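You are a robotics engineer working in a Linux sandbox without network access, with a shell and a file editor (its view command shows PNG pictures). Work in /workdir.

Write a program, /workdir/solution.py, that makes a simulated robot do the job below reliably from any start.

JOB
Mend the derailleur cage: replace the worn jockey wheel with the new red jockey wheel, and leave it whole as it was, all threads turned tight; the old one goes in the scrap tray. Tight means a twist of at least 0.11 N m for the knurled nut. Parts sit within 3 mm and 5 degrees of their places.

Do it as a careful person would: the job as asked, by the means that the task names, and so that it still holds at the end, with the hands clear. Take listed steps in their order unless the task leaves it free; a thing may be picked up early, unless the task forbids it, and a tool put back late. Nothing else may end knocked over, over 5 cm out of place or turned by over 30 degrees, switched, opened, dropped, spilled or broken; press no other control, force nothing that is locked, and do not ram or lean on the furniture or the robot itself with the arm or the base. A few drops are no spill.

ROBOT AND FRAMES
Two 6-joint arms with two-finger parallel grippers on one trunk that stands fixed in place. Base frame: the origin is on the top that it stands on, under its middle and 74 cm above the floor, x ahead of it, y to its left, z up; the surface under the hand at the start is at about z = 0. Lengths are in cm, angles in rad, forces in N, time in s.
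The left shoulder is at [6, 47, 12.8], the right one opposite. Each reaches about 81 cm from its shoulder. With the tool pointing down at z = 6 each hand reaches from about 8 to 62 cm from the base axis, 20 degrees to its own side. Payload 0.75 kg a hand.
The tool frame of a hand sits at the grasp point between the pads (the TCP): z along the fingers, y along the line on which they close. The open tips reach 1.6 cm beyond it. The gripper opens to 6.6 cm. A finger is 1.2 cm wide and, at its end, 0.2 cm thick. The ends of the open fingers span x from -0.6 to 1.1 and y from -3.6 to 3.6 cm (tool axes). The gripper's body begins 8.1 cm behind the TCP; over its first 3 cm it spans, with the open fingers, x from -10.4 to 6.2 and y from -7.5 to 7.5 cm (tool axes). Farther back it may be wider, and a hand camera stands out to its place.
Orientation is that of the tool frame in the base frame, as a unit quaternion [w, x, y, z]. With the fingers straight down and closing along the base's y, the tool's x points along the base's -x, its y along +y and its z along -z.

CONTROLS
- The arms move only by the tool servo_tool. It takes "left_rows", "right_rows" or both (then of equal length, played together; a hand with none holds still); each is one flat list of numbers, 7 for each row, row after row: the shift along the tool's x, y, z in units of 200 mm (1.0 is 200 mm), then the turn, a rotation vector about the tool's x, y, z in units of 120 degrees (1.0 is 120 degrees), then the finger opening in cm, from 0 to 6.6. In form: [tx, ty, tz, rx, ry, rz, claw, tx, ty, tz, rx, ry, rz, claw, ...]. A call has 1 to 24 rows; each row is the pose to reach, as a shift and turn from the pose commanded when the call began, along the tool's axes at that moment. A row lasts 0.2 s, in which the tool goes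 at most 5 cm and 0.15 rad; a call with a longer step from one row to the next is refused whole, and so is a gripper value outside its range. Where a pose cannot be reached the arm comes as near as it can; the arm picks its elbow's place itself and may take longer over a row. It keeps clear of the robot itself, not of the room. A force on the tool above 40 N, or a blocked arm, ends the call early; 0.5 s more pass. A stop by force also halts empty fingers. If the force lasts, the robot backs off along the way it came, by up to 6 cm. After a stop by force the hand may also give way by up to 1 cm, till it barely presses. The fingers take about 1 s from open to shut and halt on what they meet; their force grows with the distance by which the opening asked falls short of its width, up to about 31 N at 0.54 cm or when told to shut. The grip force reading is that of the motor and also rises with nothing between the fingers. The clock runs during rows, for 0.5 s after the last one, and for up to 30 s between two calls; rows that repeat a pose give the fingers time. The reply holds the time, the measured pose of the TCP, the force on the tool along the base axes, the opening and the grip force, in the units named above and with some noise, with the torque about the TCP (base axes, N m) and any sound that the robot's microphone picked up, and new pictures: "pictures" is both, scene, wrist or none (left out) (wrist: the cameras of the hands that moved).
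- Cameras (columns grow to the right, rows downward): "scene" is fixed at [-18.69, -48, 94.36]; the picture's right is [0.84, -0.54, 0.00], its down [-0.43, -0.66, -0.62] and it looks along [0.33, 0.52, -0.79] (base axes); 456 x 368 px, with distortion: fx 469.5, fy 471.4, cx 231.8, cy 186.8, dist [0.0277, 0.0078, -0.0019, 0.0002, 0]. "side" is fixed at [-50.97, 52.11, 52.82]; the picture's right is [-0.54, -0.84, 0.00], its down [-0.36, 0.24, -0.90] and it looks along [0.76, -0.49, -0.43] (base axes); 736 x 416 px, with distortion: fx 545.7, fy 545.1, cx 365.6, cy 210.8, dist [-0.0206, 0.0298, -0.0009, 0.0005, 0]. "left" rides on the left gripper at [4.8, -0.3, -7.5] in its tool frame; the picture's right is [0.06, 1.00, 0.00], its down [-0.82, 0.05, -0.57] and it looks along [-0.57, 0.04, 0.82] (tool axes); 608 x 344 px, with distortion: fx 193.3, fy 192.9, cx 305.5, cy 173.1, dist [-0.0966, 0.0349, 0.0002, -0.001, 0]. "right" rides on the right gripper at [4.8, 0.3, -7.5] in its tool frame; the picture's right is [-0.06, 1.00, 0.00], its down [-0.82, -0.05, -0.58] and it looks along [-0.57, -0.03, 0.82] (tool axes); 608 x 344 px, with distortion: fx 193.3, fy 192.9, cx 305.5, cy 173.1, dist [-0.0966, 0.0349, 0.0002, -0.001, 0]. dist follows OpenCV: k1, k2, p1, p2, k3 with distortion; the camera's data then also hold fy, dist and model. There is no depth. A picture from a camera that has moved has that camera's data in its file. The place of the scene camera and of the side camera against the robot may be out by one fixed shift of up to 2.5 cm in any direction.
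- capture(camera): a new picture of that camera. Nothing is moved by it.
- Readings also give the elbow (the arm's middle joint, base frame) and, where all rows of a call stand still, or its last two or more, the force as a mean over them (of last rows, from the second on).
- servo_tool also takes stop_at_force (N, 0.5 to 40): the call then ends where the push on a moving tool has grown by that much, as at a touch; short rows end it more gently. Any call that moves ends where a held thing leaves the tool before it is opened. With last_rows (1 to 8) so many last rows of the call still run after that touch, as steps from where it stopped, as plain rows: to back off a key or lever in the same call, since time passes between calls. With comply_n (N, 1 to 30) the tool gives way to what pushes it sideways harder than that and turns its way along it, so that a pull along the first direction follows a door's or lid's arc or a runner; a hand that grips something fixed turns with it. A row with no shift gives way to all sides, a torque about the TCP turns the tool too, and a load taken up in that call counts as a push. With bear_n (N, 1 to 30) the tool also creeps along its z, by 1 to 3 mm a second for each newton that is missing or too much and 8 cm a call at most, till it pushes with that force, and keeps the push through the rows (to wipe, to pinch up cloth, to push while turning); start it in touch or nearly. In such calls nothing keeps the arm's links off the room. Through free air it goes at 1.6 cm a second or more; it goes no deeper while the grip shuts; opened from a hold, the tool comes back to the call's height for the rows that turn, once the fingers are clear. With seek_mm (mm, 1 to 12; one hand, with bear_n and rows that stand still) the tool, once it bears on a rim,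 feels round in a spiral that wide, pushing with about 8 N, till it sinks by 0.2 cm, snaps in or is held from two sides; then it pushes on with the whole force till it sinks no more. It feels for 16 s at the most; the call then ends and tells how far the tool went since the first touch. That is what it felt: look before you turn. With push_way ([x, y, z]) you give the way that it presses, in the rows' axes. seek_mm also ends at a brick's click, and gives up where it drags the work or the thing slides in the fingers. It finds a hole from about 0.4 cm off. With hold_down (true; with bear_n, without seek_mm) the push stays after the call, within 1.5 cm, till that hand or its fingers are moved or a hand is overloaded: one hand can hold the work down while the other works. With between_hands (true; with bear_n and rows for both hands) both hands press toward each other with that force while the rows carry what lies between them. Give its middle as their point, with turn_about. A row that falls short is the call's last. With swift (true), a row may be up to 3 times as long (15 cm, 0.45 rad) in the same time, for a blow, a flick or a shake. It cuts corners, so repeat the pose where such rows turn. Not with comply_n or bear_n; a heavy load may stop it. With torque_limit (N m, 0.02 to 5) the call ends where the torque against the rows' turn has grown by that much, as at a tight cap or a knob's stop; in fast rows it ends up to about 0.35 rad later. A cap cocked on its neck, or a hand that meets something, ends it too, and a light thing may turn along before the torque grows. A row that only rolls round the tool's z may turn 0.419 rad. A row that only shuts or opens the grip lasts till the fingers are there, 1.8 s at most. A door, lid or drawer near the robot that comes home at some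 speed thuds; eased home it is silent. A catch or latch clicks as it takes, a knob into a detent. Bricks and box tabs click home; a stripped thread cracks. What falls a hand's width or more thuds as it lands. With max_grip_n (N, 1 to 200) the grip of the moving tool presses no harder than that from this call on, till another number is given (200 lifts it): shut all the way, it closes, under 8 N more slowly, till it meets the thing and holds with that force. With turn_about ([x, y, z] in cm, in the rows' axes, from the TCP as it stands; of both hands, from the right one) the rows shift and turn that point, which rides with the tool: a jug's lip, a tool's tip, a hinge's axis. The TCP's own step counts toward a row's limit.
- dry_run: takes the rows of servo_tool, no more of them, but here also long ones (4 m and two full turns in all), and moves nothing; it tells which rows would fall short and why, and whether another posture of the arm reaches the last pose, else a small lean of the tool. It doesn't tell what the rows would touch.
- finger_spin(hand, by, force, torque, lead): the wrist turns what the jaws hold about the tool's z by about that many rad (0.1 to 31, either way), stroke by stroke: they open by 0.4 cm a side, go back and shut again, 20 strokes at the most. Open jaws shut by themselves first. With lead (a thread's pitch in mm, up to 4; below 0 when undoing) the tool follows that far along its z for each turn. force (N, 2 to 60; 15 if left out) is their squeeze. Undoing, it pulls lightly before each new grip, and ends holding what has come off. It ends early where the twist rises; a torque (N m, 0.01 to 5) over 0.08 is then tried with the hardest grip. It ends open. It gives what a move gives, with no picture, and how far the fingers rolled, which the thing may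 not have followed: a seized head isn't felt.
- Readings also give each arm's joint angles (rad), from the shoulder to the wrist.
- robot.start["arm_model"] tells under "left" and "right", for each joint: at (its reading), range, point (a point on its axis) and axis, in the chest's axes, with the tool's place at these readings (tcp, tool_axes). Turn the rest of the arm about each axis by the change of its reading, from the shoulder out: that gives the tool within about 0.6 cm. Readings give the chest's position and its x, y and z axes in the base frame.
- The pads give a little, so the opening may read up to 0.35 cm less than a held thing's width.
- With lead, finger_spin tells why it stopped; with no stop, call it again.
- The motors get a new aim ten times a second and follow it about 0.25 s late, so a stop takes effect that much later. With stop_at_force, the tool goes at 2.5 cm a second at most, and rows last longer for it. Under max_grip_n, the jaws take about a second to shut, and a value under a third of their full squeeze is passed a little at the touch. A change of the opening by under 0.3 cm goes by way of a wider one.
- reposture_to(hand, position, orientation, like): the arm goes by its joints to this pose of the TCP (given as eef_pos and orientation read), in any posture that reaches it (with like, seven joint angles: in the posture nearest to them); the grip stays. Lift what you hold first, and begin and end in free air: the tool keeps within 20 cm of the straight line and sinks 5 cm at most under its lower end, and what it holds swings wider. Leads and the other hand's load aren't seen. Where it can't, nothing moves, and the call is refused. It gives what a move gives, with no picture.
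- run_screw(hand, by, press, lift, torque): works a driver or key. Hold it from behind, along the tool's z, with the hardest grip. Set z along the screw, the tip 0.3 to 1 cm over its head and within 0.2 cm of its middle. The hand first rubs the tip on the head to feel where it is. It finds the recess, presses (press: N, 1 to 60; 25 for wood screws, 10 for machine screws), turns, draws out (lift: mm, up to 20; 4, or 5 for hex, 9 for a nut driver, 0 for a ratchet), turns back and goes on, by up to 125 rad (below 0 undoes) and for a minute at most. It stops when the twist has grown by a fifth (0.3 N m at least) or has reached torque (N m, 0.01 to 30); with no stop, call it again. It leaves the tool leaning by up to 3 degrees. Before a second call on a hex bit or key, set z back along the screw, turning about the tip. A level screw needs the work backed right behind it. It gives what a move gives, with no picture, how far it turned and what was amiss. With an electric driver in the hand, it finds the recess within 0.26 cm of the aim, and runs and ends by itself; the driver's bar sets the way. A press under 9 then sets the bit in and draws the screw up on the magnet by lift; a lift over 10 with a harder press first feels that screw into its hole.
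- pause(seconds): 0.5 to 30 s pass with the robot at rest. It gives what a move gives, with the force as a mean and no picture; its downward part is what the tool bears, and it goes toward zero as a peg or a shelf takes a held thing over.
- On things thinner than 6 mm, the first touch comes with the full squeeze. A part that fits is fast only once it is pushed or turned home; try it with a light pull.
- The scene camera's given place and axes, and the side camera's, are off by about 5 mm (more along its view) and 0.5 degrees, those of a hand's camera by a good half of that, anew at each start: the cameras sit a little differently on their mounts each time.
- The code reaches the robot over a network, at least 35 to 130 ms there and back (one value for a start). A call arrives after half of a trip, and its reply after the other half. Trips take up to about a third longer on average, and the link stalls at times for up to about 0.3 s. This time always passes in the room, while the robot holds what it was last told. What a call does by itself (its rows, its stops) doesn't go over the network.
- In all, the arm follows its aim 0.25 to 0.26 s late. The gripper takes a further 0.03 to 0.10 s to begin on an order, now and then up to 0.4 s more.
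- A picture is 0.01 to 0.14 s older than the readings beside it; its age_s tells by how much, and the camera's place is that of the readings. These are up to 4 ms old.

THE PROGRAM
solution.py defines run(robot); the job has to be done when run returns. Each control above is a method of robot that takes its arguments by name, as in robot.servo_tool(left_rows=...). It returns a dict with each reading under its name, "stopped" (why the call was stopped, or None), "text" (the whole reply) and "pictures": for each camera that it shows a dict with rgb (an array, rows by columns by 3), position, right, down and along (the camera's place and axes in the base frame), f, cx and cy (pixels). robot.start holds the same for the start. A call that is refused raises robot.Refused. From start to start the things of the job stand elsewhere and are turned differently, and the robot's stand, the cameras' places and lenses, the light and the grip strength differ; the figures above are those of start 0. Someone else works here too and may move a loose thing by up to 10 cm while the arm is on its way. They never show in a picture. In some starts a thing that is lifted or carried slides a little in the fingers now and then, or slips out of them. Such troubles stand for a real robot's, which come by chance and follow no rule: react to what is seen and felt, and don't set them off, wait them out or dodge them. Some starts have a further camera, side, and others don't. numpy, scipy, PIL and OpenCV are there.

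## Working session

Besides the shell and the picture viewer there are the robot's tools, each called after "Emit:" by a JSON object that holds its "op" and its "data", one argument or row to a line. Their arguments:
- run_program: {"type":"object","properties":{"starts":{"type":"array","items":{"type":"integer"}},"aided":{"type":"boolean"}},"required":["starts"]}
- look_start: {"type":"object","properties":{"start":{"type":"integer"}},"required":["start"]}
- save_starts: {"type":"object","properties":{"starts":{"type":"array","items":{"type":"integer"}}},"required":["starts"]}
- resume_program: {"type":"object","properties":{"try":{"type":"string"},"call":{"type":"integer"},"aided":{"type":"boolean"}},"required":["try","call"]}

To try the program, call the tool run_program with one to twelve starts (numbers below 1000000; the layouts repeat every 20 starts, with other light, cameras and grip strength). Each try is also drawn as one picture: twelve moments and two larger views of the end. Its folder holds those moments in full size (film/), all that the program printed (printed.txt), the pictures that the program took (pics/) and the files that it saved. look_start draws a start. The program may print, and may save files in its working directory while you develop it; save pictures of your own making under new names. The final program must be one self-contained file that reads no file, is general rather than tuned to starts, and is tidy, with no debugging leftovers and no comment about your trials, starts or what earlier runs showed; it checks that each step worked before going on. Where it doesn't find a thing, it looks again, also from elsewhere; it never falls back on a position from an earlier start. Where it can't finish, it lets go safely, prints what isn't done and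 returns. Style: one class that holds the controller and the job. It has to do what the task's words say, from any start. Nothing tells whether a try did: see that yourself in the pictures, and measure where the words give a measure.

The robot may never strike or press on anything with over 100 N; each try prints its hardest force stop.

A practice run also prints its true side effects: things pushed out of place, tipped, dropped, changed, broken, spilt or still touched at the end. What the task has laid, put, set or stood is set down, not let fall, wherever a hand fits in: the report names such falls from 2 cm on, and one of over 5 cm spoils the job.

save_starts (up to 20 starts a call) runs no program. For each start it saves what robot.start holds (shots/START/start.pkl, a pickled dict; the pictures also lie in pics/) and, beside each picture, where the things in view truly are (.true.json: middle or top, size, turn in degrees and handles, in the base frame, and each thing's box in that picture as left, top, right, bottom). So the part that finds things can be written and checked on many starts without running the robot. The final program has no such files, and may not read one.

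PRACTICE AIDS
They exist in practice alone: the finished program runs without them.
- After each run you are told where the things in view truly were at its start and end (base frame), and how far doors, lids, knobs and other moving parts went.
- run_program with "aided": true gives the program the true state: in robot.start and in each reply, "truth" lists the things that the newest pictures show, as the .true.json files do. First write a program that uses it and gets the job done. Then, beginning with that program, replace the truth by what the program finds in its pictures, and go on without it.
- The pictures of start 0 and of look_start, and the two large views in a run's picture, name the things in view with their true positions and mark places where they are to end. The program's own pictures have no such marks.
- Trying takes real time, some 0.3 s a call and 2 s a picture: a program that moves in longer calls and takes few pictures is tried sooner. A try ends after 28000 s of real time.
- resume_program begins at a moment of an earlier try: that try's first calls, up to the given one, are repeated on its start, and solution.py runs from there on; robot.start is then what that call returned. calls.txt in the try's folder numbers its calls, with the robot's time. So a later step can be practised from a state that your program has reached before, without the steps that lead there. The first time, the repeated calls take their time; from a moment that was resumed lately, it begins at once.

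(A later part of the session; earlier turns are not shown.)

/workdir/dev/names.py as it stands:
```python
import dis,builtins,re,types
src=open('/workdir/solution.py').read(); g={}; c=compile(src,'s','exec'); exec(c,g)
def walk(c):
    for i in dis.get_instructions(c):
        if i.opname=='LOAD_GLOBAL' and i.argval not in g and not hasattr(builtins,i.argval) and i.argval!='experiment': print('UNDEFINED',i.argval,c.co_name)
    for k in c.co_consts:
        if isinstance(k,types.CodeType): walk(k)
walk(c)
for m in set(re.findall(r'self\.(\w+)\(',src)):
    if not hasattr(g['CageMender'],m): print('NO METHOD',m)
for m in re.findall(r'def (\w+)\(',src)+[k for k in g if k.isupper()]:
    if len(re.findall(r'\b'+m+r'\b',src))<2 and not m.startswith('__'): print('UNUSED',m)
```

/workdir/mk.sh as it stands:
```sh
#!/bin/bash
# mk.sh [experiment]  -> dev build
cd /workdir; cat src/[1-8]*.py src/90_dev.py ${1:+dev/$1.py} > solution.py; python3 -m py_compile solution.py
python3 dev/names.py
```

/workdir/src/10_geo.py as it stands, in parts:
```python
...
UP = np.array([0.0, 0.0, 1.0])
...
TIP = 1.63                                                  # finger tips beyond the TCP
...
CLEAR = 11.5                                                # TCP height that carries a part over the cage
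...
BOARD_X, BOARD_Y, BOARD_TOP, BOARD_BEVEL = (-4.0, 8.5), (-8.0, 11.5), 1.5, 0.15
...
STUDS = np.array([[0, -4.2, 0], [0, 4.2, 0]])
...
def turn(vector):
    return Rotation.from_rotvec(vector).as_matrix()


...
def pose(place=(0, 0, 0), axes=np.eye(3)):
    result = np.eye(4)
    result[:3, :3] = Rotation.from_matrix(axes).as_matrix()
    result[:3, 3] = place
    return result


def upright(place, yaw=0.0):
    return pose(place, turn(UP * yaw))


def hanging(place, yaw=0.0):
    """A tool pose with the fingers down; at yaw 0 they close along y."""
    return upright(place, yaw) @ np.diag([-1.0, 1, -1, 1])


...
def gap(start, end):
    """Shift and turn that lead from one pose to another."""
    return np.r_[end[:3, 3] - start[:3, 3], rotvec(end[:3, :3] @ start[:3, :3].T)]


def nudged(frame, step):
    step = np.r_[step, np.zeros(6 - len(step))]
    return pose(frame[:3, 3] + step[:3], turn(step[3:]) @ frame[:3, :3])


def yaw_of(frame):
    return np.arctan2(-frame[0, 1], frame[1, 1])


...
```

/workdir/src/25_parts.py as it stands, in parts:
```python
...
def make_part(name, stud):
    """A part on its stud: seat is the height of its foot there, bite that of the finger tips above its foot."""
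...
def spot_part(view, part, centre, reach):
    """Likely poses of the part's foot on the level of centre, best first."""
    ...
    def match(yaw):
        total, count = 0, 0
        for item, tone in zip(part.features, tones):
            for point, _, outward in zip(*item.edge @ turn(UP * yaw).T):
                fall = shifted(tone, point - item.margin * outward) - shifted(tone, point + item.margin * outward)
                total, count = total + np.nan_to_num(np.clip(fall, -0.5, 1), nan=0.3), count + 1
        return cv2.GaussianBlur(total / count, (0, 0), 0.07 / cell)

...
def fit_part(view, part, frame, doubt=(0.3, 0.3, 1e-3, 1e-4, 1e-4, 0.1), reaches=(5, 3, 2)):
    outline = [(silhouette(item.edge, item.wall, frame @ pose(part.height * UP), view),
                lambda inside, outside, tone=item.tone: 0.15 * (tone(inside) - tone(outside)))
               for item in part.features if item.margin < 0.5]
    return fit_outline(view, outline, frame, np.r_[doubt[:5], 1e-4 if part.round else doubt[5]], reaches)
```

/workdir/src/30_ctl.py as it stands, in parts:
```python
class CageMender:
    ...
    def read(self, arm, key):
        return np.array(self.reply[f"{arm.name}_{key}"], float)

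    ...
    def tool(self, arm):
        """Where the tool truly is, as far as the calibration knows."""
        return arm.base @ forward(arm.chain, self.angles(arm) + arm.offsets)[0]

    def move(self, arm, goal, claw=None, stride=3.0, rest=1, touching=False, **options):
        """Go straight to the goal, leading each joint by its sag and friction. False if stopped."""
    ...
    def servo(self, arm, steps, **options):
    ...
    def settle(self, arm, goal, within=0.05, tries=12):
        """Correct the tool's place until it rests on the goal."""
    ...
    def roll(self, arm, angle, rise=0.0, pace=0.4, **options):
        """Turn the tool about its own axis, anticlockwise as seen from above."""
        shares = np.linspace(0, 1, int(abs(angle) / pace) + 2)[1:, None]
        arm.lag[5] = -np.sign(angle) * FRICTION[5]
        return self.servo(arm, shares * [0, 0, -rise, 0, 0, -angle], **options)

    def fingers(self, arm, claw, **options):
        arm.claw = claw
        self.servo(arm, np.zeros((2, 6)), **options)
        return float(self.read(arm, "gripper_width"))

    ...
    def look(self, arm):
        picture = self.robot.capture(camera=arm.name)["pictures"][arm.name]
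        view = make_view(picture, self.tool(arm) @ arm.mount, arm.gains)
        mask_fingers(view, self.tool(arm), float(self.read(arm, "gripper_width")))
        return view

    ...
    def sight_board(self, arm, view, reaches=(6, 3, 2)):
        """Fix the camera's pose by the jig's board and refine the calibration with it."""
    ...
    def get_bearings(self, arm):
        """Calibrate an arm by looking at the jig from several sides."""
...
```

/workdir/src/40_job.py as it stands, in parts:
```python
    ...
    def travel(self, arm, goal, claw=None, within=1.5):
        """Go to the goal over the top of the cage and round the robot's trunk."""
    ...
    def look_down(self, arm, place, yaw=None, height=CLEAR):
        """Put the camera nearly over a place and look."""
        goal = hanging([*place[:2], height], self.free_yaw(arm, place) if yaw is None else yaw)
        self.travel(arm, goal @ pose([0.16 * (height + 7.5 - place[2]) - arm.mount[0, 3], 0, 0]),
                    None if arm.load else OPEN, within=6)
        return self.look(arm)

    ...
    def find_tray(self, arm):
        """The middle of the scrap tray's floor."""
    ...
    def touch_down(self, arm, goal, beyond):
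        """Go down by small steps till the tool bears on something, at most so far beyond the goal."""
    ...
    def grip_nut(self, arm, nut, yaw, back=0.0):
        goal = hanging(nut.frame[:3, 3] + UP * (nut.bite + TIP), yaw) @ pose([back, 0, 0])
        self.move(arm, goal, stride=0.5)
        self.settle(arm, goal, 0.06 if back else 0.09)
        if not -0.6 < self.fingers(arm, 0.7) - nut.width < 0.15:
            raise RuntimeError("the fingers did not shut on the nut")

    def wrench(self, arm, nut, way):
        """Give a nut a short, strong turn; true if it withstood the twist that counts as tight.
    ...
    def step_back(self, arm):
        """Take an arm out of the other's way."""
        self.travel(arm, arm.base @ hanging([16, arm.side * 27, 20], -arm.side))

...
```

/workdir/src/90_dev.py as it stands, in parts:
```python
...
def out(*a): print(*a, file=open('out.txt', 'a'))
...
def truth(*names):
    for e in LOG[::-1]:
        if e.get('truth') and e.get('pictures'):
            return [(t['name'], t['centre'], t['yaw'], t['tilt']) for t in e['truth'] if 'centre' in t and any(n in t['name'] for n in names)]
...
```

```bash
cd /workdir && ls -t dev | head -20; cat dev/$(ls -t dev | grep '^x' | head -1); ls runs | tail -22; tail -3 runs/026_start4/calls.txt | cut -c1-150; grep -E "^peck bearing" runs/026_start10/out.txt | cut -c18-
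```

```text
nuts.py
names.py
rep.sh
sub.py
40_job_013.py
x9.py
x8.py
a10.py
x7.py
x6.py
x5.py
x4.py
lib.py
x3.py
t2.py
x2.py
x1.py
t1.py
e3.py
base.py
def experiment(j):
    a = j.right; a.claw = 0; G = j.tool(a)
    def tr(): j.look(a); return truth('nut')[-1][2]
    def regrip(y=0, off=(0, 0, 0), shut=0):
        j.fingers(a, 3); H = nudged(G, [0, 0, 0, *(-G[:3, 2] * y)]) @ pose(off); j.move(a, H); j.settle(a, H, 0.06)
        j.fingers(a, shut)
    def rows(*r, **o): j.servo(a, np.array(r, float), **o)
    def note():
        d = (inv(j.tool(a)) @ G)[:3, 3]
        return 'F%s M%.2f d%s w%.2f' % ((j.read(a, 'contact_force') @ j.tool(a)[:3, :3]).round(0), j.read(a, 'moment')[2], d, j.read(a, 'gripper_width'))
    def wedge(way, d, p, c=0, size=.5, pace=.15, y=0):
        regrip(1.3 - way * size / 2, (d, 0, 0), 0.7); y0 = tr(); rows([-p / 2, way * y / 2, -c / 2, 0, 0, 0], [-p, way * y, -c, 0, 0, 0]); n = note()
        j.roll(a, way * size, pace=pace); print(way, d, p, c, y, '|', n, '|', note(), y0, tr())
    if j.read(a, 'gripper_force') > 28:
        for d, p in ((.5, .6), (.65, 1), (.7, 1.3), (.75, 1.5)):
            for k in range(2): wedge(-1, d, p, y=-.4, pace=.3); print([l for l in j.reply['text'].split('\n') if not l.startswith(('left', 'right', 'chest', 't:'))])
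        for k in range(2): wedge(1, .5, .6, y=-.4)
        for k in range(3): wedge(-1, .5, .6, y=-.4)
    else:
        G = G @ pose([0, 0.1, 0])
        for d, p, c, y in ((.5, .6, 0, 0), (.5, .6, .2, -.5), (.5, .7, .25, -1), (.4, .5, .2, -.5), (.6, .9, .3, -.7)):
            for k in range(2): wedge(1, d, p, c, y=y)
            for k in range(3): wedge(-1, d, p, c, y=y)
018_start3
019_start3
020_start2
021_start3
022_start2
023_start3
024_start3
024_start4
024_start5
025_start3
025_start4
025_start5
026_start10
026_start11
026_start12
026_start13
026_start14
026_start16
026_start4
026_start7
026_start8
026_start9
1130 1461.8 s servo_tool
1131 1464.8 s servo_tool
1132 1466.0 s servo_tool
 0 [-0.07 -0.09  1.6 ] 1.62 [0.3 1.3 0.8]
 0 [-0.08 -0.08  1.31] 1.17 [-0.3  0.9  2. ]
 0 [-0.03  0.07  0.95] 0.72 [-0.5 -0.2  4.2]
 1 [0.07 0.1  0.97] 0.65 [-0.7 -2.  12.8]
 2 [0.03 0.12 0.99] 0.67 [0.2 2.5 4.6]
 3 [ 0.06 -0.01  0.98] 0.69 [-0.1 -2.8  6.9]
 4 [-0.14  0.19  0.99] 0.68 [-0.1 -0.2  7.5]
 5 [0.08 0.19 0.98] 0.69 [ 0.7 -0.4  7.8]
 6 [-0.11 -0.19  0.99] 0.68 [ 0.1 -0.5  7.8]
 7 [-0.08  0.19  0.98] 0.69 [-0.2 -1.   8.1]
 8 [ 0.1  -0.04  0.98] 0.68 [ 0.1 -1.7  6. ]
 9 [-0.05  0.12  0.99] 0.68 [1.1 0.5 4.9]
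 10 [0.04 0.23 0.97] 0.69 [-1.  -2.7  5.7]
 11 [ 0.09 -0.13  0.99] 0.67 [ 0.3 -0.2  4.6]
 12 [-0.19  0.13  1.  ] 0.69 [-0.3 -0.2 11.4]
 13 [ 0.13 -0.08  0.97] 0.70 [-1.8 -2.3  5.2]
 14 [-0.11 -0.08  0.96] 0.67 [-0.9 -1.3  7.9]
 15 [0.01 0.17 0.98] 0.66 [0.1 0.9 5.1]
 16 [ 0.11 -0.1   0.99] 0.68 [-0.3  0.6 10.3]
 17 [-0.11  0.19  0.98] 0.69 [0.3 0.  6.5]
 18 [0.07 0.17 1.  ] 0.68 [-0.7 -0.7  7.5]
 19 [-0.08 -0.23  0.99] 0.70 [ 0.  -1.3  3.4]
 19 [-0.07 -0.05  0.79] 0.25 [-1.2 12.6  2.7]
 19 [-0.06 -0.06  0.58] -0.10 [-1.4 13.1  5.1]
 20 [-0.08  0.06  0.34] 0.28 [-0.5 -5.8  3.5]
 20 [-0.06  0.05  0.08] -0.10 [-1.  -9.   9.2]
```

```bash
cd /workdir && cat dev/x8.py | head -20; cat > dev/x10.py <<'E'
def experiment(j):
    a = j.right
    j.robot.start = dict(j.robot.start, pictures={})
    j.get_bearings(a)
    for stud in STUDS:
        nut = make_part('nut', stud)
        j.travel(a, hanging(stud + UP * CLEAR, 1.2), 3.0); j.sight_board(a, j.look(a)); print(truth('nut'))
        for way in (1,):
            j.fingers(a, 3); m0 = []
            for k in range(5):
                j.roll(a, way * 0.03); m0.append(j.read(a, 'moment')[2])
            j.grip_nut(a, nut, 1.2); m = []; y0 = yaw_of(j.tool(a))
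            for k in range(14):
                j.roll(a, way * 0.03); m.append('%.0f:%.2f' % (np.degrees(yaw_of(j.tool(a)) - y0), j.read(a, 'moment')[2]))
            j.fingers(a, 3); j.look(a); print(np.array(m0), *m, truth('nut'))
            for k in range(3):
                j.wrench(a, nut, 1); j.look(a); print(truth('nut'))
E
./mk.sh x10
```

```text
def experiment(j):
    a = j.right; a.claw = 0; G = j.tool(a)
    def tr(): j.look(a); return truth('nut')[-1][2]
    def regrip(y=0, off=(0, 0, 0), shut=0):
        j.fingers(a, 3); H = nudged(G, [0, 0, 0, *(-G[:3, 2] * y)]) @ pose(off); j.move(a, H); j.settle(a, H, 0.06)
        j.fingers(a, shut)
    def rows(*r, **o): j.servo(a, np.array(r, float), **o)
    def note():
        d = (inv(j.tool(a)) @ G)[:3, 3]
        return 'F%s M%.2f d%s w%.2f' % ((j.read(a, 'contact_force') @ j.tool(a)[:3, :3]).round(0), j.read(a, 'moment')[2], d, j.read(a, 'gripper_width'))
    def wedge(way, d, p, c=0, size=.5, pace=.15, y=0):
        regrip(1.3 - way * size / 2, (d, 0, 0), 0.7); y0 = tr(); rows([-p / 2, way * y / 2, -c / 2, 0, 0, 0], [-p, way * y, -c, 0, 0, 0]); n = note()
        j.roll(a, way * size, pace=pace); print(way, d, p, c, y, '|', n, '|', note(), y0, tr())
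    for d, p in ((.5, .4), (.5, .7), (.65, .7), (.65, 1), (.8, .8), (.8, 1.1), (.8, 1.3)):
        wedge(1, d, p)
        if tr() > -75: break
    for d, p in ((0, 0), (.5, .4), (.5, .7), (.65, .7), (.65, 1), (.8, .8), (.8, 1.1)):
        for k in range(3): wedge(-1, d, p)
        for k in range(3):
            if tr() < -75: wedge(1, .7, 1, size=.4)
```

Emit:
{"op": "resume_program", "data": {
  "try": "026_start4",
  "call": 1132,
  "aided": true
}}

```text
start 4: the program ran to its end; ended at 1587 s after 123 calls; force stops 0; side effects: none; picture: runs/027_start4/film.png
truly, at the start (base frame, cm): red jockey wheel middle [12.0, 4.2, 5.4], turned -90.0 degrees; bearing seal middle [12.0, 4.2, 6.0], turned -90.0 degrees; dust cover middle [12.0, 4.2, 6.4], turned -90.0 degrees; red jockey wheel middle [11.8, -26.6, 2.2], turned -85.0 degrees; bearing seal middle [12.0, -4.2, 6.0], turned -90.0 degrees; cage plate middle [12.0, 0.0, 7.3], turned -90.0 degrees; knurled nut middle [12.0, 4.2, 7.7], turned -90.0 degrees; knurled nut middle [12.0, -4.2, 7.7], turned -90.0 degrees; worn jockey wheel middle [12.0, -4.2, 5.4], turned -90.0 degrees; scrap tray top [12.0, 28.0, 0.4], turned -90.0 degrees; leaflet middle [38.7, 7.0, 13.3], turned -72.0 degrees; oil can middle [49.8, 43.1, 9.3], turned -104.0 degrees; scrap tray middle [12.0, 28.0, 1.5], turned -90.0 degrees; wheel rest middle [11.8, -26.6, 0.9], turned -85.0 degrees
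truly, at the end (base frame, cm): red jockey wheel middle [12.0, 4.2, 5.4], turned -90.0 degrees; bearing seal middle [12.0, 4.2, 6.0], turned -90.0 degrees; dust cover middle [12.0, 4.2, 6.4], turned -90.0 degrees; red jockey wheel middle [12.0, -4.2, 5.4], turned -132.0 degrees; bearing seal middle [12.0, -4.2, 6.0], turned -165.0 degrees; cage plate middle [12.0, 0.0, 7.3], turned -91.0 degrees; knurled nut middle [12.0, 4.2, 7.7], turned -47.0 degrees; knurled nut middle [12.0, -4.2, 7.7], turned 83.0 degrees; worn jockey wheel middle [12.0, 28.0, 0.8], turned -165.0 degrees; scrap tray top [12.0, 27.9, 0.4], turned -90.0 degrees; scrap tray middle [12.0, 27.9, 1.5], turned -90.0 degrees; leaflet middle [38.7, 7.0, 13.3], turned -72.0 degrees; wheel rest middle [11.6, -26.7, 0.9], turned -87.0 degrees; oil can middle [49.8, 43.1, 9.3], turned -104.0 degrees
[('knurled nut', [12.0, 4.2, 7.6], -56.0, 0), ('knurled nut', [12.0, -4.2, 7.7], -2.0, 0)]
[-0.03 -0.03 -0.04 -0.03 -0.04] 1:-0.18 3:-0.19 4:-0.17 6:-0.19 8:-0.20 9:-0.19 12:-0.16 13:-0.17 15:-0.16 17:-0.17 18:-0.21 20:-0.19 22:-0.25 23:-0.21 [('knurled nut', [12.0, 4.2, 7.6], -56.0, 0), ('knurled nut', [12.0, -4.2, 7.7], 0.0, 0)]
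[('knurled nut', [12.0, 4.2, 7.6], -56.0, 0), ('knurled nut', [12.0, -4.2, 7.7], 28.0, 0)]
[('knurled nut', [12.0, 4.2, 7.6], -56.0, 0), ('knurled nut', [12.0, -4.2, 7.7], 57.0, 0)]
[('knurled nut', [12.0, 4.2, 7.6], -56.0, 0), ('knurled nut', [12.0, -4.2, 7.7], 83.0, 0)]
[('knurled nut', [12.0, 4.2, 7.6], -56.0, 0), ('knurled nut', [12.0, -4.2, 7.7], 83.0, 0)]
[-0.03 -0.06 -0.02 -0.04 -0.02] 1:-0.14 3:-0.15 4:-0.15 6:-0.14 8:-0.20 9:-0.19 11:-0.23 13:-0.23 15:-0.22 16:-0.21 18:-0.25 20:-0.25 21:-0.23 23:-0.26 [('knurled nut', [12.0, 4.2, 7.7], -47.0, 0), ('knurled nut', [12.0, -4.2, 7.7], 83.0, 0)]
Traceback (most recent call last):
  File "solution.py", line 1161, in run
    experiment(j) if 'experiment' in globals() else j.run()
    ~~~~~~~~~~^^^
  File "solution.py", line 1183, in experiment
    j.wrench(a, nut, 1); j.look(a); print(truth('nut'))
    ~~~~~~~~^^^^^^^^^^^
  File "solution.py", line 910, in wrench
    self.grip_nut(arm, nut, self.easy_yaw(arm, nut.stud) - 0.1 - 0.25 * way, 0.55)
    ~~~~~~~~~~~~~^^^^^^^^^^^^^^^^^^^^^^^^^^^^^^^^^^^^^^^^^^^^^^^^^^^^^^^^^^^^^^^^^
  File "solution.py", line 903, in grip_nut
    raise RuntimeError("the fingers did not shut on the nut")
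RuntimeError: the fingers did not shut on the nut
calls 124 pics 16 cpu 3
```

```bash
cd /workdir && grep -B8 Traceback runs/027_start4/out.txt | cut -c1-170; cat > dev/stat.py <<'E'
import sys,glob,re,collections
for d in sorted(sum([glob.glob(f'/workdir/runs/{r}_start*') for r in sys.argv[1:]],[]),key=lambda d:int(d.split('start')[1])):
    T=open(d+'/out.txt').read().split('\n'); pk={}; F=[]; 
    for l in T:
        m=re.match(r'peck (\w+) (\w+) (\d+)',l)
        if m: pk[m[2]]=max(pk.get(m[2],0),int(m[3]))
        m=re.match(r'(\d+) (\S+) [lr] .* F \[(.*?)\]',l)
        if m: F.append((round(sum(float(x)**2 for x in m[3].split())**.5),int(m[1]),'/'.join(m[2].split('/')[-3:])))
    g=max(float(x) for x in re.findall(r' g (\d+\.\d)',' '.join(T)))
    print(d.split('/')[-1],'g',g,pk,'wr',sum(l.startswith('wrenched') for l in T),sorted(F)[::-1][:2])
E
python3 dev/stat.py 025 026
```

```text
116 roll r 1579.5 [-0.03  4.27  9.  ] tilt [ 0.1 -0. ] yaw 88 F [-1.4 -3.5 -0.2] Mz -0.25 w 1.77 g 32.8 
117 roll r 1580.3 [-0.03  4.27  9.  ] tilt [0.  0.1] yaw 90 F [-0.9 -3.   0.7] Mz -0.23 w 1.77 g 32.4 
118 roll r 1581.2 [-0.03  4.27  9.  ] tilt [0.1 0. ] yaw 92 F [-2.   0.8  2.3] Mz -0.26 w 1.77 g 32.8 
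119 fingers r 1582.3 [-0.01  4.39  9.01] tilt [0.1 0.4] yaw 93 F [-0.3  2.5  0.3] Mz -0.01 w 2.96 g 0.0 
120 PIC look
121 wrench/grip_nut/move r 1584.2 [-0.02  3.61  8.73] tilt [ 0.3 -0.3] yaw 64 F [ 1.7  7.3 -0.5] Mz 0.23 w 3.17 g 6.8 
122 wrench/grip_nut/settle/move r 1585.4 [-0.39  3.38  8.88] tilt [-0.3 -0.9] yaw 63 F [ 1.   0.1 -0.4] Mz 0.0 w 2.96 g 0.0  stopped in row 2 (right hand): the held thing
123 wrench/grip_nut/fingers r 1586.8 [-0.77  2.94  8.86] tilt [-0.6 -2.2] yaw 63 F [ 0.9 -0.2  0.1] Mz 0.01 w 0.78 g 0.4  stopped in row 2 (right hand): the held thing le
Traceback (most recent call last):
025_start3 g 21.9 {'wheel': 1, 'seal': 0, 'cover': 0, 'plate': 0} wr 9 [(18, 481, 'set_down/let_go/fingers'), (18, 480, 'set_down/let_go/move')]
025_start4 g 33.6 {'wheel': 12} wr 0 [(19, 476, 'set_down/touch_down/move'), (16, 605, 'put_on/slide_on/move')]
026_start4 g 33.7 {'wheel': 2, 'seal': 9, 'cover': 0, 'plate': 0} wr 5 [(18, 607, 'put_on/slide_on/move'), (15, 1082, 'attempt/screw_on/wrench')]
025_start5 g 22.8 {'wheel': 0, 'seal': 6, 'cover': 0, 'plate': 6} wr 7 [(17, 203, 'unscrew/wrench/roll'), (15, 361, 'set_down/touch_down/move')]
026_start7 g 33.8 {'wheel': 0, 'seal': 6, 'cover': 3, 'plate': 0} wr 4 [(19, 744, 'grip/touch_down/move'), (18, 919, 'attempt/screw_on/wrench')]
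026_start8 g 33.9 {} wr 0 [(37, 585, 'grip/settle/move'), (28, 580, 'grip/travel/move')]
026_start9 g 30.0 {'wheel': 0, 'seal': 6, 'cover': 0, 'plate': 0} wr 4 [(17, 480, 'set_down/touch_down/move'), (16, 775, 'start_nut/comes_up/move')]
026_start10 g 33.9 {'wheel': 4, 'seal': 20, 'cover': 3, 'plate': 0} wr 4 [(17, 270, 'unscrew/wrench/roll'), (16, 382, 'unscrew/comes_up/move')]
026_start11 g 33.9 {'wheel': 1, 'seal': 2, 'cover': 0, 'plate': 0} wr 5 [(19, 622, 'put_on/slide_on/move'), (17, 589, 'grip/touch_down/move')]
026_start12 g 32.0 {'wheel': 0, 'seal': 2, 'cover': 2, 'plate': 0} wr 5 [(23, 1020, 'wrench/grip_nut/move'), (20, 1023, 'attempt/recover/fingers')]
026_start13 g 33.8 {'wheel': 1, 'seal': 0, 'cover': 0, 'plate': 0} wr 4 [(18, 955, 'attempt/screw_on/wrench'), (18, 524, 'put_on/slide_on/move')]
026_start14 g 33.9 {'wheel': 0, 'seal': 2, 'cover': 2, 'plate': 0} wr 4 [(18, 884, 'start_nut/comes_up/move'), (18, 584, 'put_on/slide_on/move')]
026_start16 g 33.7 {'wheel': 0, 'seal': 3, 'cover': 2, 'plate': 2} wr 6 [(19, 1078, 'attempt/screw_on/wrench'), (17, 513, 'set_down/touch_down/move')]
```

```bash
cd /workdir && cat > dev/x11.py <<'E'
def experiment(j):
    a = j.left
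    j.robot.start = dict(j.robot.start, pictures={})
    j.get_bearings(a)
    w = make_part('worn wheel', STUDS[0]); w.mounted = False; j.parts = [w]
    tray = j.find_tray(a)
    for lean, dx, to in ((0, 0.34, (1, 2)), (0.35, 0.8, (-1, -2)), (-0.35, -0.12, (1, 2)), (0, 0.34, (0, 0))):
        v = j.look_down(a, tray, -1.3); f = spot_part(v, w, tray, 6)[0].frame
        v = j.look_down(a, f[:3, 3], -1.3); f = fit_part(v, w, spot_part(v, w, f[:3, 3], 2)[0].frame).frame
        print(f[:3, 3], truth('worn', 'tray'))
        j.fingers(a, 0.05)
        g = hanging(f[:3, 3] + UP * w.height, -1.3) @ pose(axes=turn([0, lean, 0])) @ pose([-dx, 0, -TIP])
        j.travel(a, nudged(g, UP * 1.5)); j.settle(a, nudged(g, UP * 0.5), 0.08); j.look(a)
        t = j.touch_down(a, g, 0.6); print('down', t, gap(g, j.tool(a))[:3], j.read(a, 'contact_force')); j.look(a)
        g = nudged(j.tool(a), np.r_[(tray - f[:3, 3])[:2] + to, -0.1])
        j.move(a, g, stride=0.3, touching=True); print('dragged', gap(g, j.tool(a))[:3], j.read(a, 'contact_force')); j.look(a)
        j.move(a, nudged(j.tool(a), UP * 3), stride=0.5); j.look(a); print(truth('worn', 'tray'))
E
./mk.sh x11
```

```text
(no output)
```

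Emit:
{"op": "resume_program", "data": {
  "try": "026_start8",
  "call": 490,
  "aided": true
}}

```text
start 8: the program ran to its end; ended at 654 s after 19 calls; force stops 0; side effects: cage wheel worn was dropped, not set down; picture: runs/028_start8/film.png
truly, at the start (base frame, cm): red jockey wheel middle [12.0, 4.2, 5.4], turned -90.0 degrees; bearing seal middle [12.0, 4.2, 6.0], turned -90.0 degrees; red jockey wheel middle [10.0, -26.8, 2.2], turned -73.0 degrees; bearing seal middle [12.0, -4.2, 6.0], turned -90.0 degrees; dust cover middle [12.0, -4.2, 6.4], turned -90.0 degrees; cage plate middle [12.0, 0.0, 7.3], turned -90.0 degrees; knurled nut middle [12.0, 4.2, 7.7], turned -90.0 degrees; knurled nut middle [12.0, -4.2, 7.7], turned -90.0 degrees; worn jockey wheel middle [12.0, -4.2, 5.4], turned -90.0 degrees; scrap tray top [12.0, 28.0, 0.4], turned -90.0 degrees; leaflet middle [36.8, 6.5, 13.3], turned -105.0 degrees; oil can middle [49.8, 43.0, 9.3], turned -104.0 degrees; scrap tray middle [12.0, 28.0, 1.5], turned -90.0 degrees; wheel rest middle [10.0, -26.8, 0.9], turned -73.0 degrees
truly, at the end (base frame, cm): red jockey wheel middle [12.0, 4.2, 5.4], turned -90.0 degrees; bearing seal middle [12.0, 4.2, 6.0], turned -90.0 degrees; dust cover middle [12.0, 4.2, 6.4], turned -90.0 degrees; red jockey wheel middle [10.0, -26.8, 2.2], turned -73.0 degrees; bearing seal middle [11.5, -16.7, 0.2], turned -15.0 degrees; dust cover middle [21.9, -15.5, 0.2], turned -30.0 degrees; cage plate middle [16.8, -15.6, 0.7], turned -91.0 degrees; knurled nut middle [17.9, 0.1, 2.0], turned 175.0 degrees; knurled nut middle [17.9, -4.1, 2.0], turned 176.0 degrees; worn jockey wheel middle [10.4, 24.5, 0.8], turned -172.0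 degrees; scrap tray top [12.0, 28.0, 0.4], turned -90.0 degrees; wheel rest middle [10.0, -26.8, 0.9], turned -73.0 degrees; leaflet middle [36.8, 6.5, 13.3], turned -105.0 degrees; scrap tray middle [12.0, 28.0, 1.5], turned -90.0 degrees; masking tape middle [52.2, -43.0, 1.3], turned -76.0 degrees
Traceback (most recent call last):
  File "solution.py", line 1161, in run
    experiment(j) if 'experiment' in globals() else j.run()
    ~~~~~~~~~~^^^
  File "solution.py", line 1172, in experiment
    tray = j.find_tray(a)
  File "solution.py", line 763, in find_tray
    for place, view in self.survey(arm, self.trays[-1:]):
                       ~~~~~~~~~~~^^^^^^^^^^^^^^^^^^^^^^
  File "solution.py", line 689, in survey
    yield place, self.look_down(arm, place, height=18)
                 ~~~~~~~~~~~~~~^^^^^^^^^^^^^^^^^^^^^^^
  File "solution.py", line 661, in look_down
    self.travel(arm, goal @ pose([0.16 * (height + 7.5 - place[2]) - arm.mount[0, 3], 0, 0]),
    ~~~~~~~~~~~^^^^^^^^^^^^^^^^^^^^^^^^^^^^^^^^^^^^^^^^^^^^^^^^^^^^^^^^^^^^^^^^^^^^^^^^^^^^^^
  File "solution.py", line 637, in travel
    raise RuntimeError(f"the {arm.name} hand did not get there")
RuntimeError: the left hand did not get there
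calls 20 pics 10 cpu 2
```

```bash
cd /workdir && cut -c1-330 runs/028_start8/out.txt | head -20
```

```text
3 get_bearings/find_jig/move l 639.2 [13.93  4.18 16.21] tilt [-0.3  0.7] yaw -0 F [-0.3  4.  -1.3] Mz -0.03 w 6.59 g 0.0 
4 PIC get_bearings/find_jig/look
5 get_bearings/move l 643.3 [ 1.25  0.91 13.91] tilt [0.2 0.6] yaw -83 F [ 0.2  2.4 -0.5] Mz -0.06 w 4.5 g 0.1 
6 get_bearings/move l 644.1 [ 1.18  0.91 13.91] tilt [0.2 0.6] yaw -82 F [-1.1  3.7 -0.5] Mz -0.02 w 4.5 g 0.1 
7 PIC get_bearings/look
8 get_bearings/move l 645.1 [ 1.18  0.89 13.84] tilt [0.6 0.5] yaw -82 F [-0.6  1.4 -0.1] Mz 0.0 w 6.59 g 0.0 
9 PIC get_bearings/look
10 get_bearings/move l 646.6 [ 1.04  1.   13.85] tilt [0.7 0.7] yaw -82 F [-1.4  3.9 -0.6] Mz 0.0 w 2.99 g 0.1 
11 PIC get_bearings/look
12 get_bearings/move l 648.6 [ 1.54  9.06 11.87] tilt [ 0.3 -0. ] yaw -85 F [-0.8  4.9 -0.4] Mz 0.04 w 6.59 g 0.1 
13 PIC get_bearings/look
14 get_bearings/move l 650.6 [ 2.08  3.13 15.6 ] tilt [-0.  -0.3] yaw -86 F [ 0.7 -5.8  0.8] Mz 0.06 w 4.5 g 0.1 
15 PIC get_bearings/look
16 get_bearings/move l 652.1 [ 1.75  3.19 15.72] tilt [0.3 0.3] yaw -84 F [-0.9  4.  -1.5] Mz -0.04 w 6.59 g 0.1 
17 PIC get_bearings/look
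18 find_tray/survey/look_down/travel/move l 653.3 [ 1.72  3.22 15.82] tilt [0.2 0.6] yaw -84 F [-1.3  3.7 -0.4] Mz -0.03 w 6.59 g 0.0 
19 find_tray/survey/look_down/travel/move l 654.2 [ 1.71  3.23 15.87] tilt [0.2 0.6] yaw -84 F [-2.   4.6 -1.1] Mz -0.07 w 6.59 g 0.1 
Traceback (most recent call last):
  File "solution.py", line 1161, in run
    experiment(j) if 'experiment' in globals() else j.run()
```

```bash
cd /workdir && cat >> src/90_dev.py <<'E'
def resumed(j, *arms):
    global find_board
    old = find_board
    def find_board(v, c):
        f, m = old(v, c); mid = np.array([np.mean(BOARD_X), np.mean(BOARD_Y), 0])
        return (f if f[0, 0] > 0 else f @ upright(mid, np.pi) @ pose(-mid)), m
    j.robot.start = dict(j.robot.start, pictures={})
    for a in arms:
        j.get_bearings(a)
        if len(arms) > 1: j.step_back(a)
E
sed -i '/j.robot.start = /d; s/j.get_bearings(a)/resumed(j, a)/' dev/x11.py; ./mk.sh x11
```

```text
(no output)
```

Emit:
{"op": "resume_program", "data": {
  "try": "026_start8",
  "call": 490,
  "aided": true
}}

```text
start 8: the program ran to its end; ended at 750 s after 108 calls; force stops 0; side effects: cage wheel worn was dropped, not set down; picture: runs/029_start8/film.png
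truly, at the start (base frame, cm): red jockey wheel middle [12.0, 4.2, 5.4], turned -90.0 degrees; bearing seal middle [12.0, 4.2, 6.0], turned -90.0 degrees; red jockey wheel middle [10.0, -26.8, 2.2], turned -73.0 degrees; bearing seal middle [12.0, -4.2, 6.0], turned -90.0 degrees; dust cover middle [12.0, -4.2, 6.4], turned -90.0 degrees; cage plate middle [12.0, 0.0, 7.3], turned -90.0 degrees; knurled nut middle [12.0, 4.2, 7.7], turned -90.0 degrees; knurled nut middle [12.0, -4.2, 7.7], turned -90.0 degrees; worn jockey wheel middle [12.0, -4.2, 5.4], turned -90.0 degrees; scrap tray top [12.0, 28.0, 0.4], turned -90.0 degrees; leaflet middle [36.8, 6.5, 13.3], turned -105.0 degrees; oil can middle [49.8, 43.0, 9.3], turned -104.0 degrees; scrap tray middle [12.0, 28.0, 1.5], turned -90.0 degrees; wheel rest middle [10.0, -26.8, 0.9], turned -73.0 degrees
truly, at the end (base frame, cm): red jockey wheel middle [12.0, 4.2, 5.4], turned -90.0 degrees; bearing seal middle [12.0, 4.2, 6.0], turned -90.0 degrees; dust cover middle [12.0, 4.2, 6.4], turned -90.0 degrees; red jockey wheel middle [10.0, -26.8, 2.2], turned -73.0 degrees; bearing seal middle [11.5, -16.7, 0.2], turned -15.0 degrees; dust cover middle [21.9, -15.5, 0.2], turned -30.0 degrees; cage plate middle [16.8, -15.6, 0.7], turned -91.0 degrees; knurled nut middle [17.9, 0.1, 2.0], turned 175.0 degrees; knurled nut middle [17.9, -4.1, 2.0], turned 176.0 degrees; worn jockey wheel middle [12.6, 27.5, 0.8], turned -174.0 degrees; scrap tray top [13.0, 28.6, 0.4], turned -90.0 degrees; scrap tray middle [13.0, 28.6, 1.5], turned -90.0 degrees; wheel rest middle [10.0, -26.8, 0.9], turned -73.0 degrees; leaflet middle [36.8, 6.5, 13.3], turned -105.0 degrees; oil can middle [49.8, 43.0, 9.3], turned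 -104.0 degrees; masking tape middle [52.2, -43.0, 1.3], turned -76.0 degrees
[-1.75 24.65  0.4 ] [('worn jockey wheel', [10.4, 24.5, 0.8], -172.0, 0), ('scrap tray', [12.0, 28.0, 1.5], -90.0, 0)]
down True [ 0.04 -0.09  0.17] [-1.5  2.6 11.4]
dragged [ 0.06 -0.16  0.11] [ 0.1 -2.2 -0.2]
[('worn jockey wheel', [10.6, 24.7, 0.8], -173.0, 0), ('scrap tray', [12.0, 28.0, 1.5], -90.0, 0)]
[-1.57 24.81  0.4 ] [('worn jockey wheel', [10.6, 24.7, 0.8], -173.0, 0), ('scrap tray', [12.0, 28.0, 1.5], -90.0, 0)]
down True [-0.01 -0.03  0.49] [-1.2  1.8 15.7]
dragged [-0.08 -0.42  0.16] [-0.6 -3.8  3.3]
[('worn jockey wheel', [11.0, 25.3, 0.8], -172.0, 0), ('scrap tray', [12.2, 28.2, 1.5], -90.0, 0)]
[-1.24 25.38  0.4 ] [('worn jockey wheel', [11.0, 25.3, 0.8], -172.0, 0), ('scrap tray', [12.2, 28.2, 1.5], -90.0, 0)]
down True [ 0.08 -0.27  0.56] [-2.2  3.  19.2]
dragged [-0.44 -1.76  0.15] [-0.7 -2.2  2.7]
[('worn jockey wheel', [12.8, 27.4, 0.8], -174.0, 0), ('scrap tray', [13.0, 28.6, 1.5], -90.0, 0)]
[ 0.66 27.37  0.4 ] [('worn jockey wheel', [12.8, 27.4, 0.8], -174.0, 0), ('scrap tray', [13.0, 28.6, 1.5], -90.0, 0)]
down True [-0.06 -0.09  0.18] [-0.2  1.1  9.5]
dragged [ 0.02 -0.15  0.11] [ 2.3 -0.5  1.3]
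[('worn jockey wheel', [12.6, 27.5, 0.8], -174.0, 0), ('scrap tray', [13.0, 28.6, 1.5], -90.0, 0)]
calls 109 pics 36 cpu 4
```

```bash
cd /workdir && cat > dev/x11.py <<'E'
def experiment(j):
    a = j.left
    resumed(j, a)
    w = make_part('worn wheel', STUDS[0]); w.mounted = False; j.parts = [w]
    tray = j.find_tray(a)
    for lean, dx, to, n in ((0, 0.25, (0, 3), 1), (0, 0.25, (0, -3), 4), (0.5, 0.85, (0, 3), 1), (0.5, 0.85, (0, -3), 1), (-0.5, -0.35, (0, 3), 1), (-0.5, -0.35, (0, -3), 1)):
        v = j.look_down(a, tray, -1.57); f = spot_part(v, w, tray, 6)[0].frame
        v = j.look_down(a, f[:3, 3], -1.57); f = fit_part(v, w, spot_part(v, w, f[:3, 3], 2)[0].frame).frame
        j.fingers(a, 0.05); to = np.array([0, 2.5 * np.sign(tray[1] - f[1, 3]), 0])
        g = hanging(f[:3, 3] + UP * w.height, -1.57) @ pose(axes=turn([0, lean, 0])) @ pose([-dx, 0, -TIP])
        j.travel(a, nudged(g, UP * 1.5)); j.settle(a, nudged(g, UP * 0.7), 0.08); j.look(a)
        j.servo(a, np.zeros((5, 6)), bear_n=n, push_way=(-g[2, :3]).tolist())
        print(lean, n, to, 'down', gap(g, j.tool(a))[:3], j.read(a, 'contact_force')); j.look(a)
        j.servo(a, np.linspace(0, 1, 13)[1:, None] * np.r_[to @ g[:3, :3], 0, 0, 0], bear_n=n, push_way=(-g[2, :3]).tolist()); print('dragged', gap(g, j.tool(a))[:3], j.read(a, 'contact_force')); j.look(a)
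        j.move(a, nudged(j.tool(a), UP * 3), stride=0.5); j.look(a); print([t[1] for t in truth('worn', 'tray')])
E
./mk.sh x11; grep -h "grip/fingers" runs/026*/out.txt | grep -oE " w 5\.[0-9]+" | sort | uniq -c | tr '\n' ' '
```

```text
      4  w 5.29       6  w 5.3       3  w 5.31       4  w 5.32       2  w 5.33       1  w 5.62 
```

Emit:
{"op": "resume_program", "data": {
  "try": "026_start8",
  "call": 490,
  "aided": true
}}

```text
start 8: the program ran to its end; ended at 797 s after 160 calls; force stops 0; side effects: cage wheel worn was dropped, not set down; picture: runs/030_start8/film.png
truly, at the start (base frame, cm): red jockey wheel middle [12.0, 4.2, 5.4], turned -90.0 degrees; bearing seal middle [12.0, 4.2, 6.0], turned -90.0 degrees; red jockey wheel middle [10.0, -26.8, 2.2], turned -73.0 degrees; bearing seal middle [12.0, -4.2, 6.0], turned -90.0 degrees; dust cover middle [12.0, -4.2, 6.4], turned -90.0 degrees; cage plate middle [12.0, 0.0, 7.3], turned -90.0 degrees; knurled nut middle [12.0, 4.2, 7.7], turned -90.0 degrees; knurled nut middle [12.0, -4.2, 7.7], turned -90.0 degrees; worn jockey wheel middle [12.0, -4.2, 5.4], turned -90.0 degrees; scrap tray top [12.0, 28.0, 0.4], turned -90.0 degrees; leaflet middle [36.8, 6.5, 13.3], turned -105.0 degrees; oil can middle [49.8, 43.0, 9.3], turned -104.0 degrees; scrap tray middle [12.0, 28.0, 1.5], turned -90.0 degrees; wheel rest middle [10.0, -26.8, 0.9], turned -73.0 degrees
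truly, at the end (base frame, cm): red jockey wheel middle [12.0, 4.2, 5.4], turned -90.0 degrees; bearing seal middle [12.0, 4.2, 6.0], turned -90.0 degrees; dust cover middle [12.0, 4.2, 6.4], turned -90.0 degrees; red jockey wheel middle [10.0, -26.8, 2.2], turned -73.0 degrees; bearing seal middle [11.5, -16.7, 0.2], turned -15.0 degrees; dust cover middle [21.9, -15.5, 0.2], turned -30.0 degrees; cage plate middle [16.8, -15.6, 0.7], turned -91.0 degrees; knurled nut middle [17.9, 0.1, 2.0], turned 175.0 degrees; knurled nut middle [17.9, -4.1, 2.0], turned 176.0 degrees; worn jockey wheel middle [10.5, 27.1, 0.8], turned -173.0 degrees; scrap tray top [12.1, 30.2, 0.4], turned -90.0 degrees; scrap tray middle [12.1, 30.2, 1.5], turned -90.0 degrees; wheel rest middle [10.0, -26.8, 0.9], turned -73.0 degrees; leaflet middle [36.8, 6.5, 13.3], turned -105.0 degrees; oil can middle [49.8, 43.0, 9.3], turned -104.0 degrees; masking tape middle [52.2, -43.0, 1.3], turned -76.0 degrees
0 1 [0.  2.5 0. ] down [-0.12 -0.03  0.54] [-0.1 -1.2  1.7]
dragged [-0.27  2.17  0.2 ] [-0.2 -3.6  1.4]
[[10.4, 25.8, 0.8], [12.0, 28.0, 1.5]]
0 4 [0.  2.5 0. ] down [ 0.03 -0.05  0.37] [-0.5 -0.7  0.6]
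dragged [0.1  1.91 0.24] [-0.6 -4.3  6. ]
[[10.5, 27.6, 0.8], [12.1, 29.8, 1.5]]
0.5 1 [0.  2.5 0. ] down [-0.01 -0.02  0.73] [-1.1 -0.7  2.1]
dragged [0.03 2.1  0.75] [-0.4 -3.6  2.7]
[[10.6, 29.4, 0.8], [12.2, 31.4, 1.5]]
0.5 1 [ 0.  -2.5  0. ] down [-0.12  0.1   0.75] [0.1 1.2 0.7]
dragged [-0.03 -2.29  0.77] [0.9 3.  2.7]
[[10.5, 27.1, 0.8], [12.1, 30.2, 1.5]]
-0.5 1 [0.  2.5 0. ] down [-0.08  0.11  1.87] [0.3 1.3 0.9]
dragged [-0.11  0.13  1.9 ] [ 1.4 -1.7 -0.1]
[[10.5, 27.1, 0.8], [12.1, 30.2, 1.5]]
-0.5 1 [0.  2.5 0. ] down [-0.03  0.12  1.94] [-0.5  0.3  1.3]
dragged [-0.1   0.19  1.86] [-0.2 -2.   1. ]
[[10.5, 27.1, 0.8], [12.1, 30.2, 1.5]]
calls 161 pics 48 cpu 4
```

```bash
cd /workdir && for d in runs/02[0-6]*; do n=$(grep -n "MISHAP.*slipped" $d/out.txt | head -1 | cut -d: -f1); [ -n "$n" ] && { echo $d; sed -n "$((n-8)),$((n))p" $d/out.txt | grep -v "^hold\|PIC" | sed -E 's/tilt.*yaw/yaw/; s/F \[.*\] Mz//' | cut -c1-150; grep -A12 "MISHAP.*slipped" $d/out.txt | grep -oE "\('(worn jockey wheel|knurled nut)'[^)]*\)" | sort -u; }; done
```

```text
runs/025_start5
443 attempt/scrap/take_off/grip/settle/move l 602.4 [ 0.04 -4.14  6.67] yaw 0  0.04 w 6.6 g 0.1 
444 attempt/scrap/take_off/grip/fingers l 603.6 [-0.01 -4.15  6.8 ] yaw 0  0.05 w 5.31 g 22.3 
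445 attempt/scrap/take_off/lift/move l 605.2 [-0.02 -4.14  7.7 ] yaw 0  0.0 w 5.31 g 21.9 
446 attempt/scrap/take_off/lift/move l 607.4 [-0.04 -4.15 10.86] yaw 0  -0.06 w 5.31 g 21.5 
448 p/find_tray/survey/look_down/travel/move l 608.5 [-0.04 -4.1  11.65] yaw 0  -0.04 w 5.31 g 21.9 
449 p/find_tray/survey/look_down/travel/move l 610.6 [ 0.14 10.61 14.74] yaw -36  -0.02 w 0.0 g 0.0  heard: thud stopped in row 8 (left hand): the hel
MISHAP put the worn wheel in the scrap tray the worn wheel slipped out of the fingers
('knurled nut', [17.9, -9.0, 2.0], 137.0, 0)
('knurled nut', [18.0, -4.9, 2.0], 147.0, 0)
('worn jockey wheel', [14.8, 9.4, 0.4], -103.0, 0)
runs/026_start16
346 put_aside/take_off/unscrew/comes_up/move r 474.2 [-0.03  4.36 10.4 ] yaw 180  -0.02 w 1.75 g 33.1 
347 attempt/put_aside/take_off/lift/move r 475.8 [-0.05  4.27 11.15] yaw -180  0.05 w 1.75 g 33.0 
348 attempt/put_aside/take_off/lift/move r 476.9 [-0.08  4.29 11.34] yaw -180  0.03 w 1.75 g 33.4 
350 attempt/put_aside/set_down/travel/move r 482.5 [ 4.97  0.59 11.53] yaw 20  0.0 w 1.75 g 32.6 
351 attempt/put_aside/set_down/travel/move r 483.9 [ 5.67  0.23 11.49] yaw 1  0.01 w 1.75 g 32.4 
352 attempt/put_aside/set_down/travel/move r 485.9 [5.7  0.09 7.64] yaw -0  0.02 w 0.7 g 0.0  stopped in row 5 (right hand): the held thing left the t
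MISHAP take the nut off the nut slipped out of the fingers
('knurled nut', [17.7, 0.0, 2.0], 166.0, 0)
('knurled nut', [17.8, -4.1, 2.0], 159.0, 0)
('worn jockey wheel', [12.0, -4.2, 5.4], -90.0, 0)
runs/026_start8
475 attempt/scrap/take_off/grip/settle/move l 618.6 [-0.04 -4.21  6.72] yaw -0  0.01 w 6.59 g 0.1 
476 attempt/scrap/take_off/grip/fingers l 620.3 [-0.12 -4.19  6.76] yaw -0  0.04 w 5.29 g 32.9 
477 attempt/scrap/take_off/lift/move l 621.9 [-0.14 -4.14  7.31] yaw -0  0.04 w 5.29 g 32.9 
478 attempt/scrap/take_off/lift/move l 624.3 [-0.09 -4.27 10.84] yaw -0  -0.04 w 5.29 g 32.7 
480 p/find_tray/survey/look_down/travel/move l 625.3 [-0.07 -4.23 11.32] yaw -0  -0.03 w 5.29 g 33.4 
481 p/find_tray/survey/look_down/travel/move l 628.2 [ 0.06 24.5  17.64] yaw -68  -0.05 w 0.18 g 0.1  heard: thud stopped in row 12 (left hand): the h
MISHAP put the worn wheel in the scrap tray the worn wheel slipped out of the fingers
('knurled nut', [17.9, -4.1, 2.0], 176.0, 0)
('knurled nut', [17.9, 0.1, 2.0], 175.0, 0)
('worn jockey wheel', [10.4, 24.5, 0.8], -172.0, 0)
```

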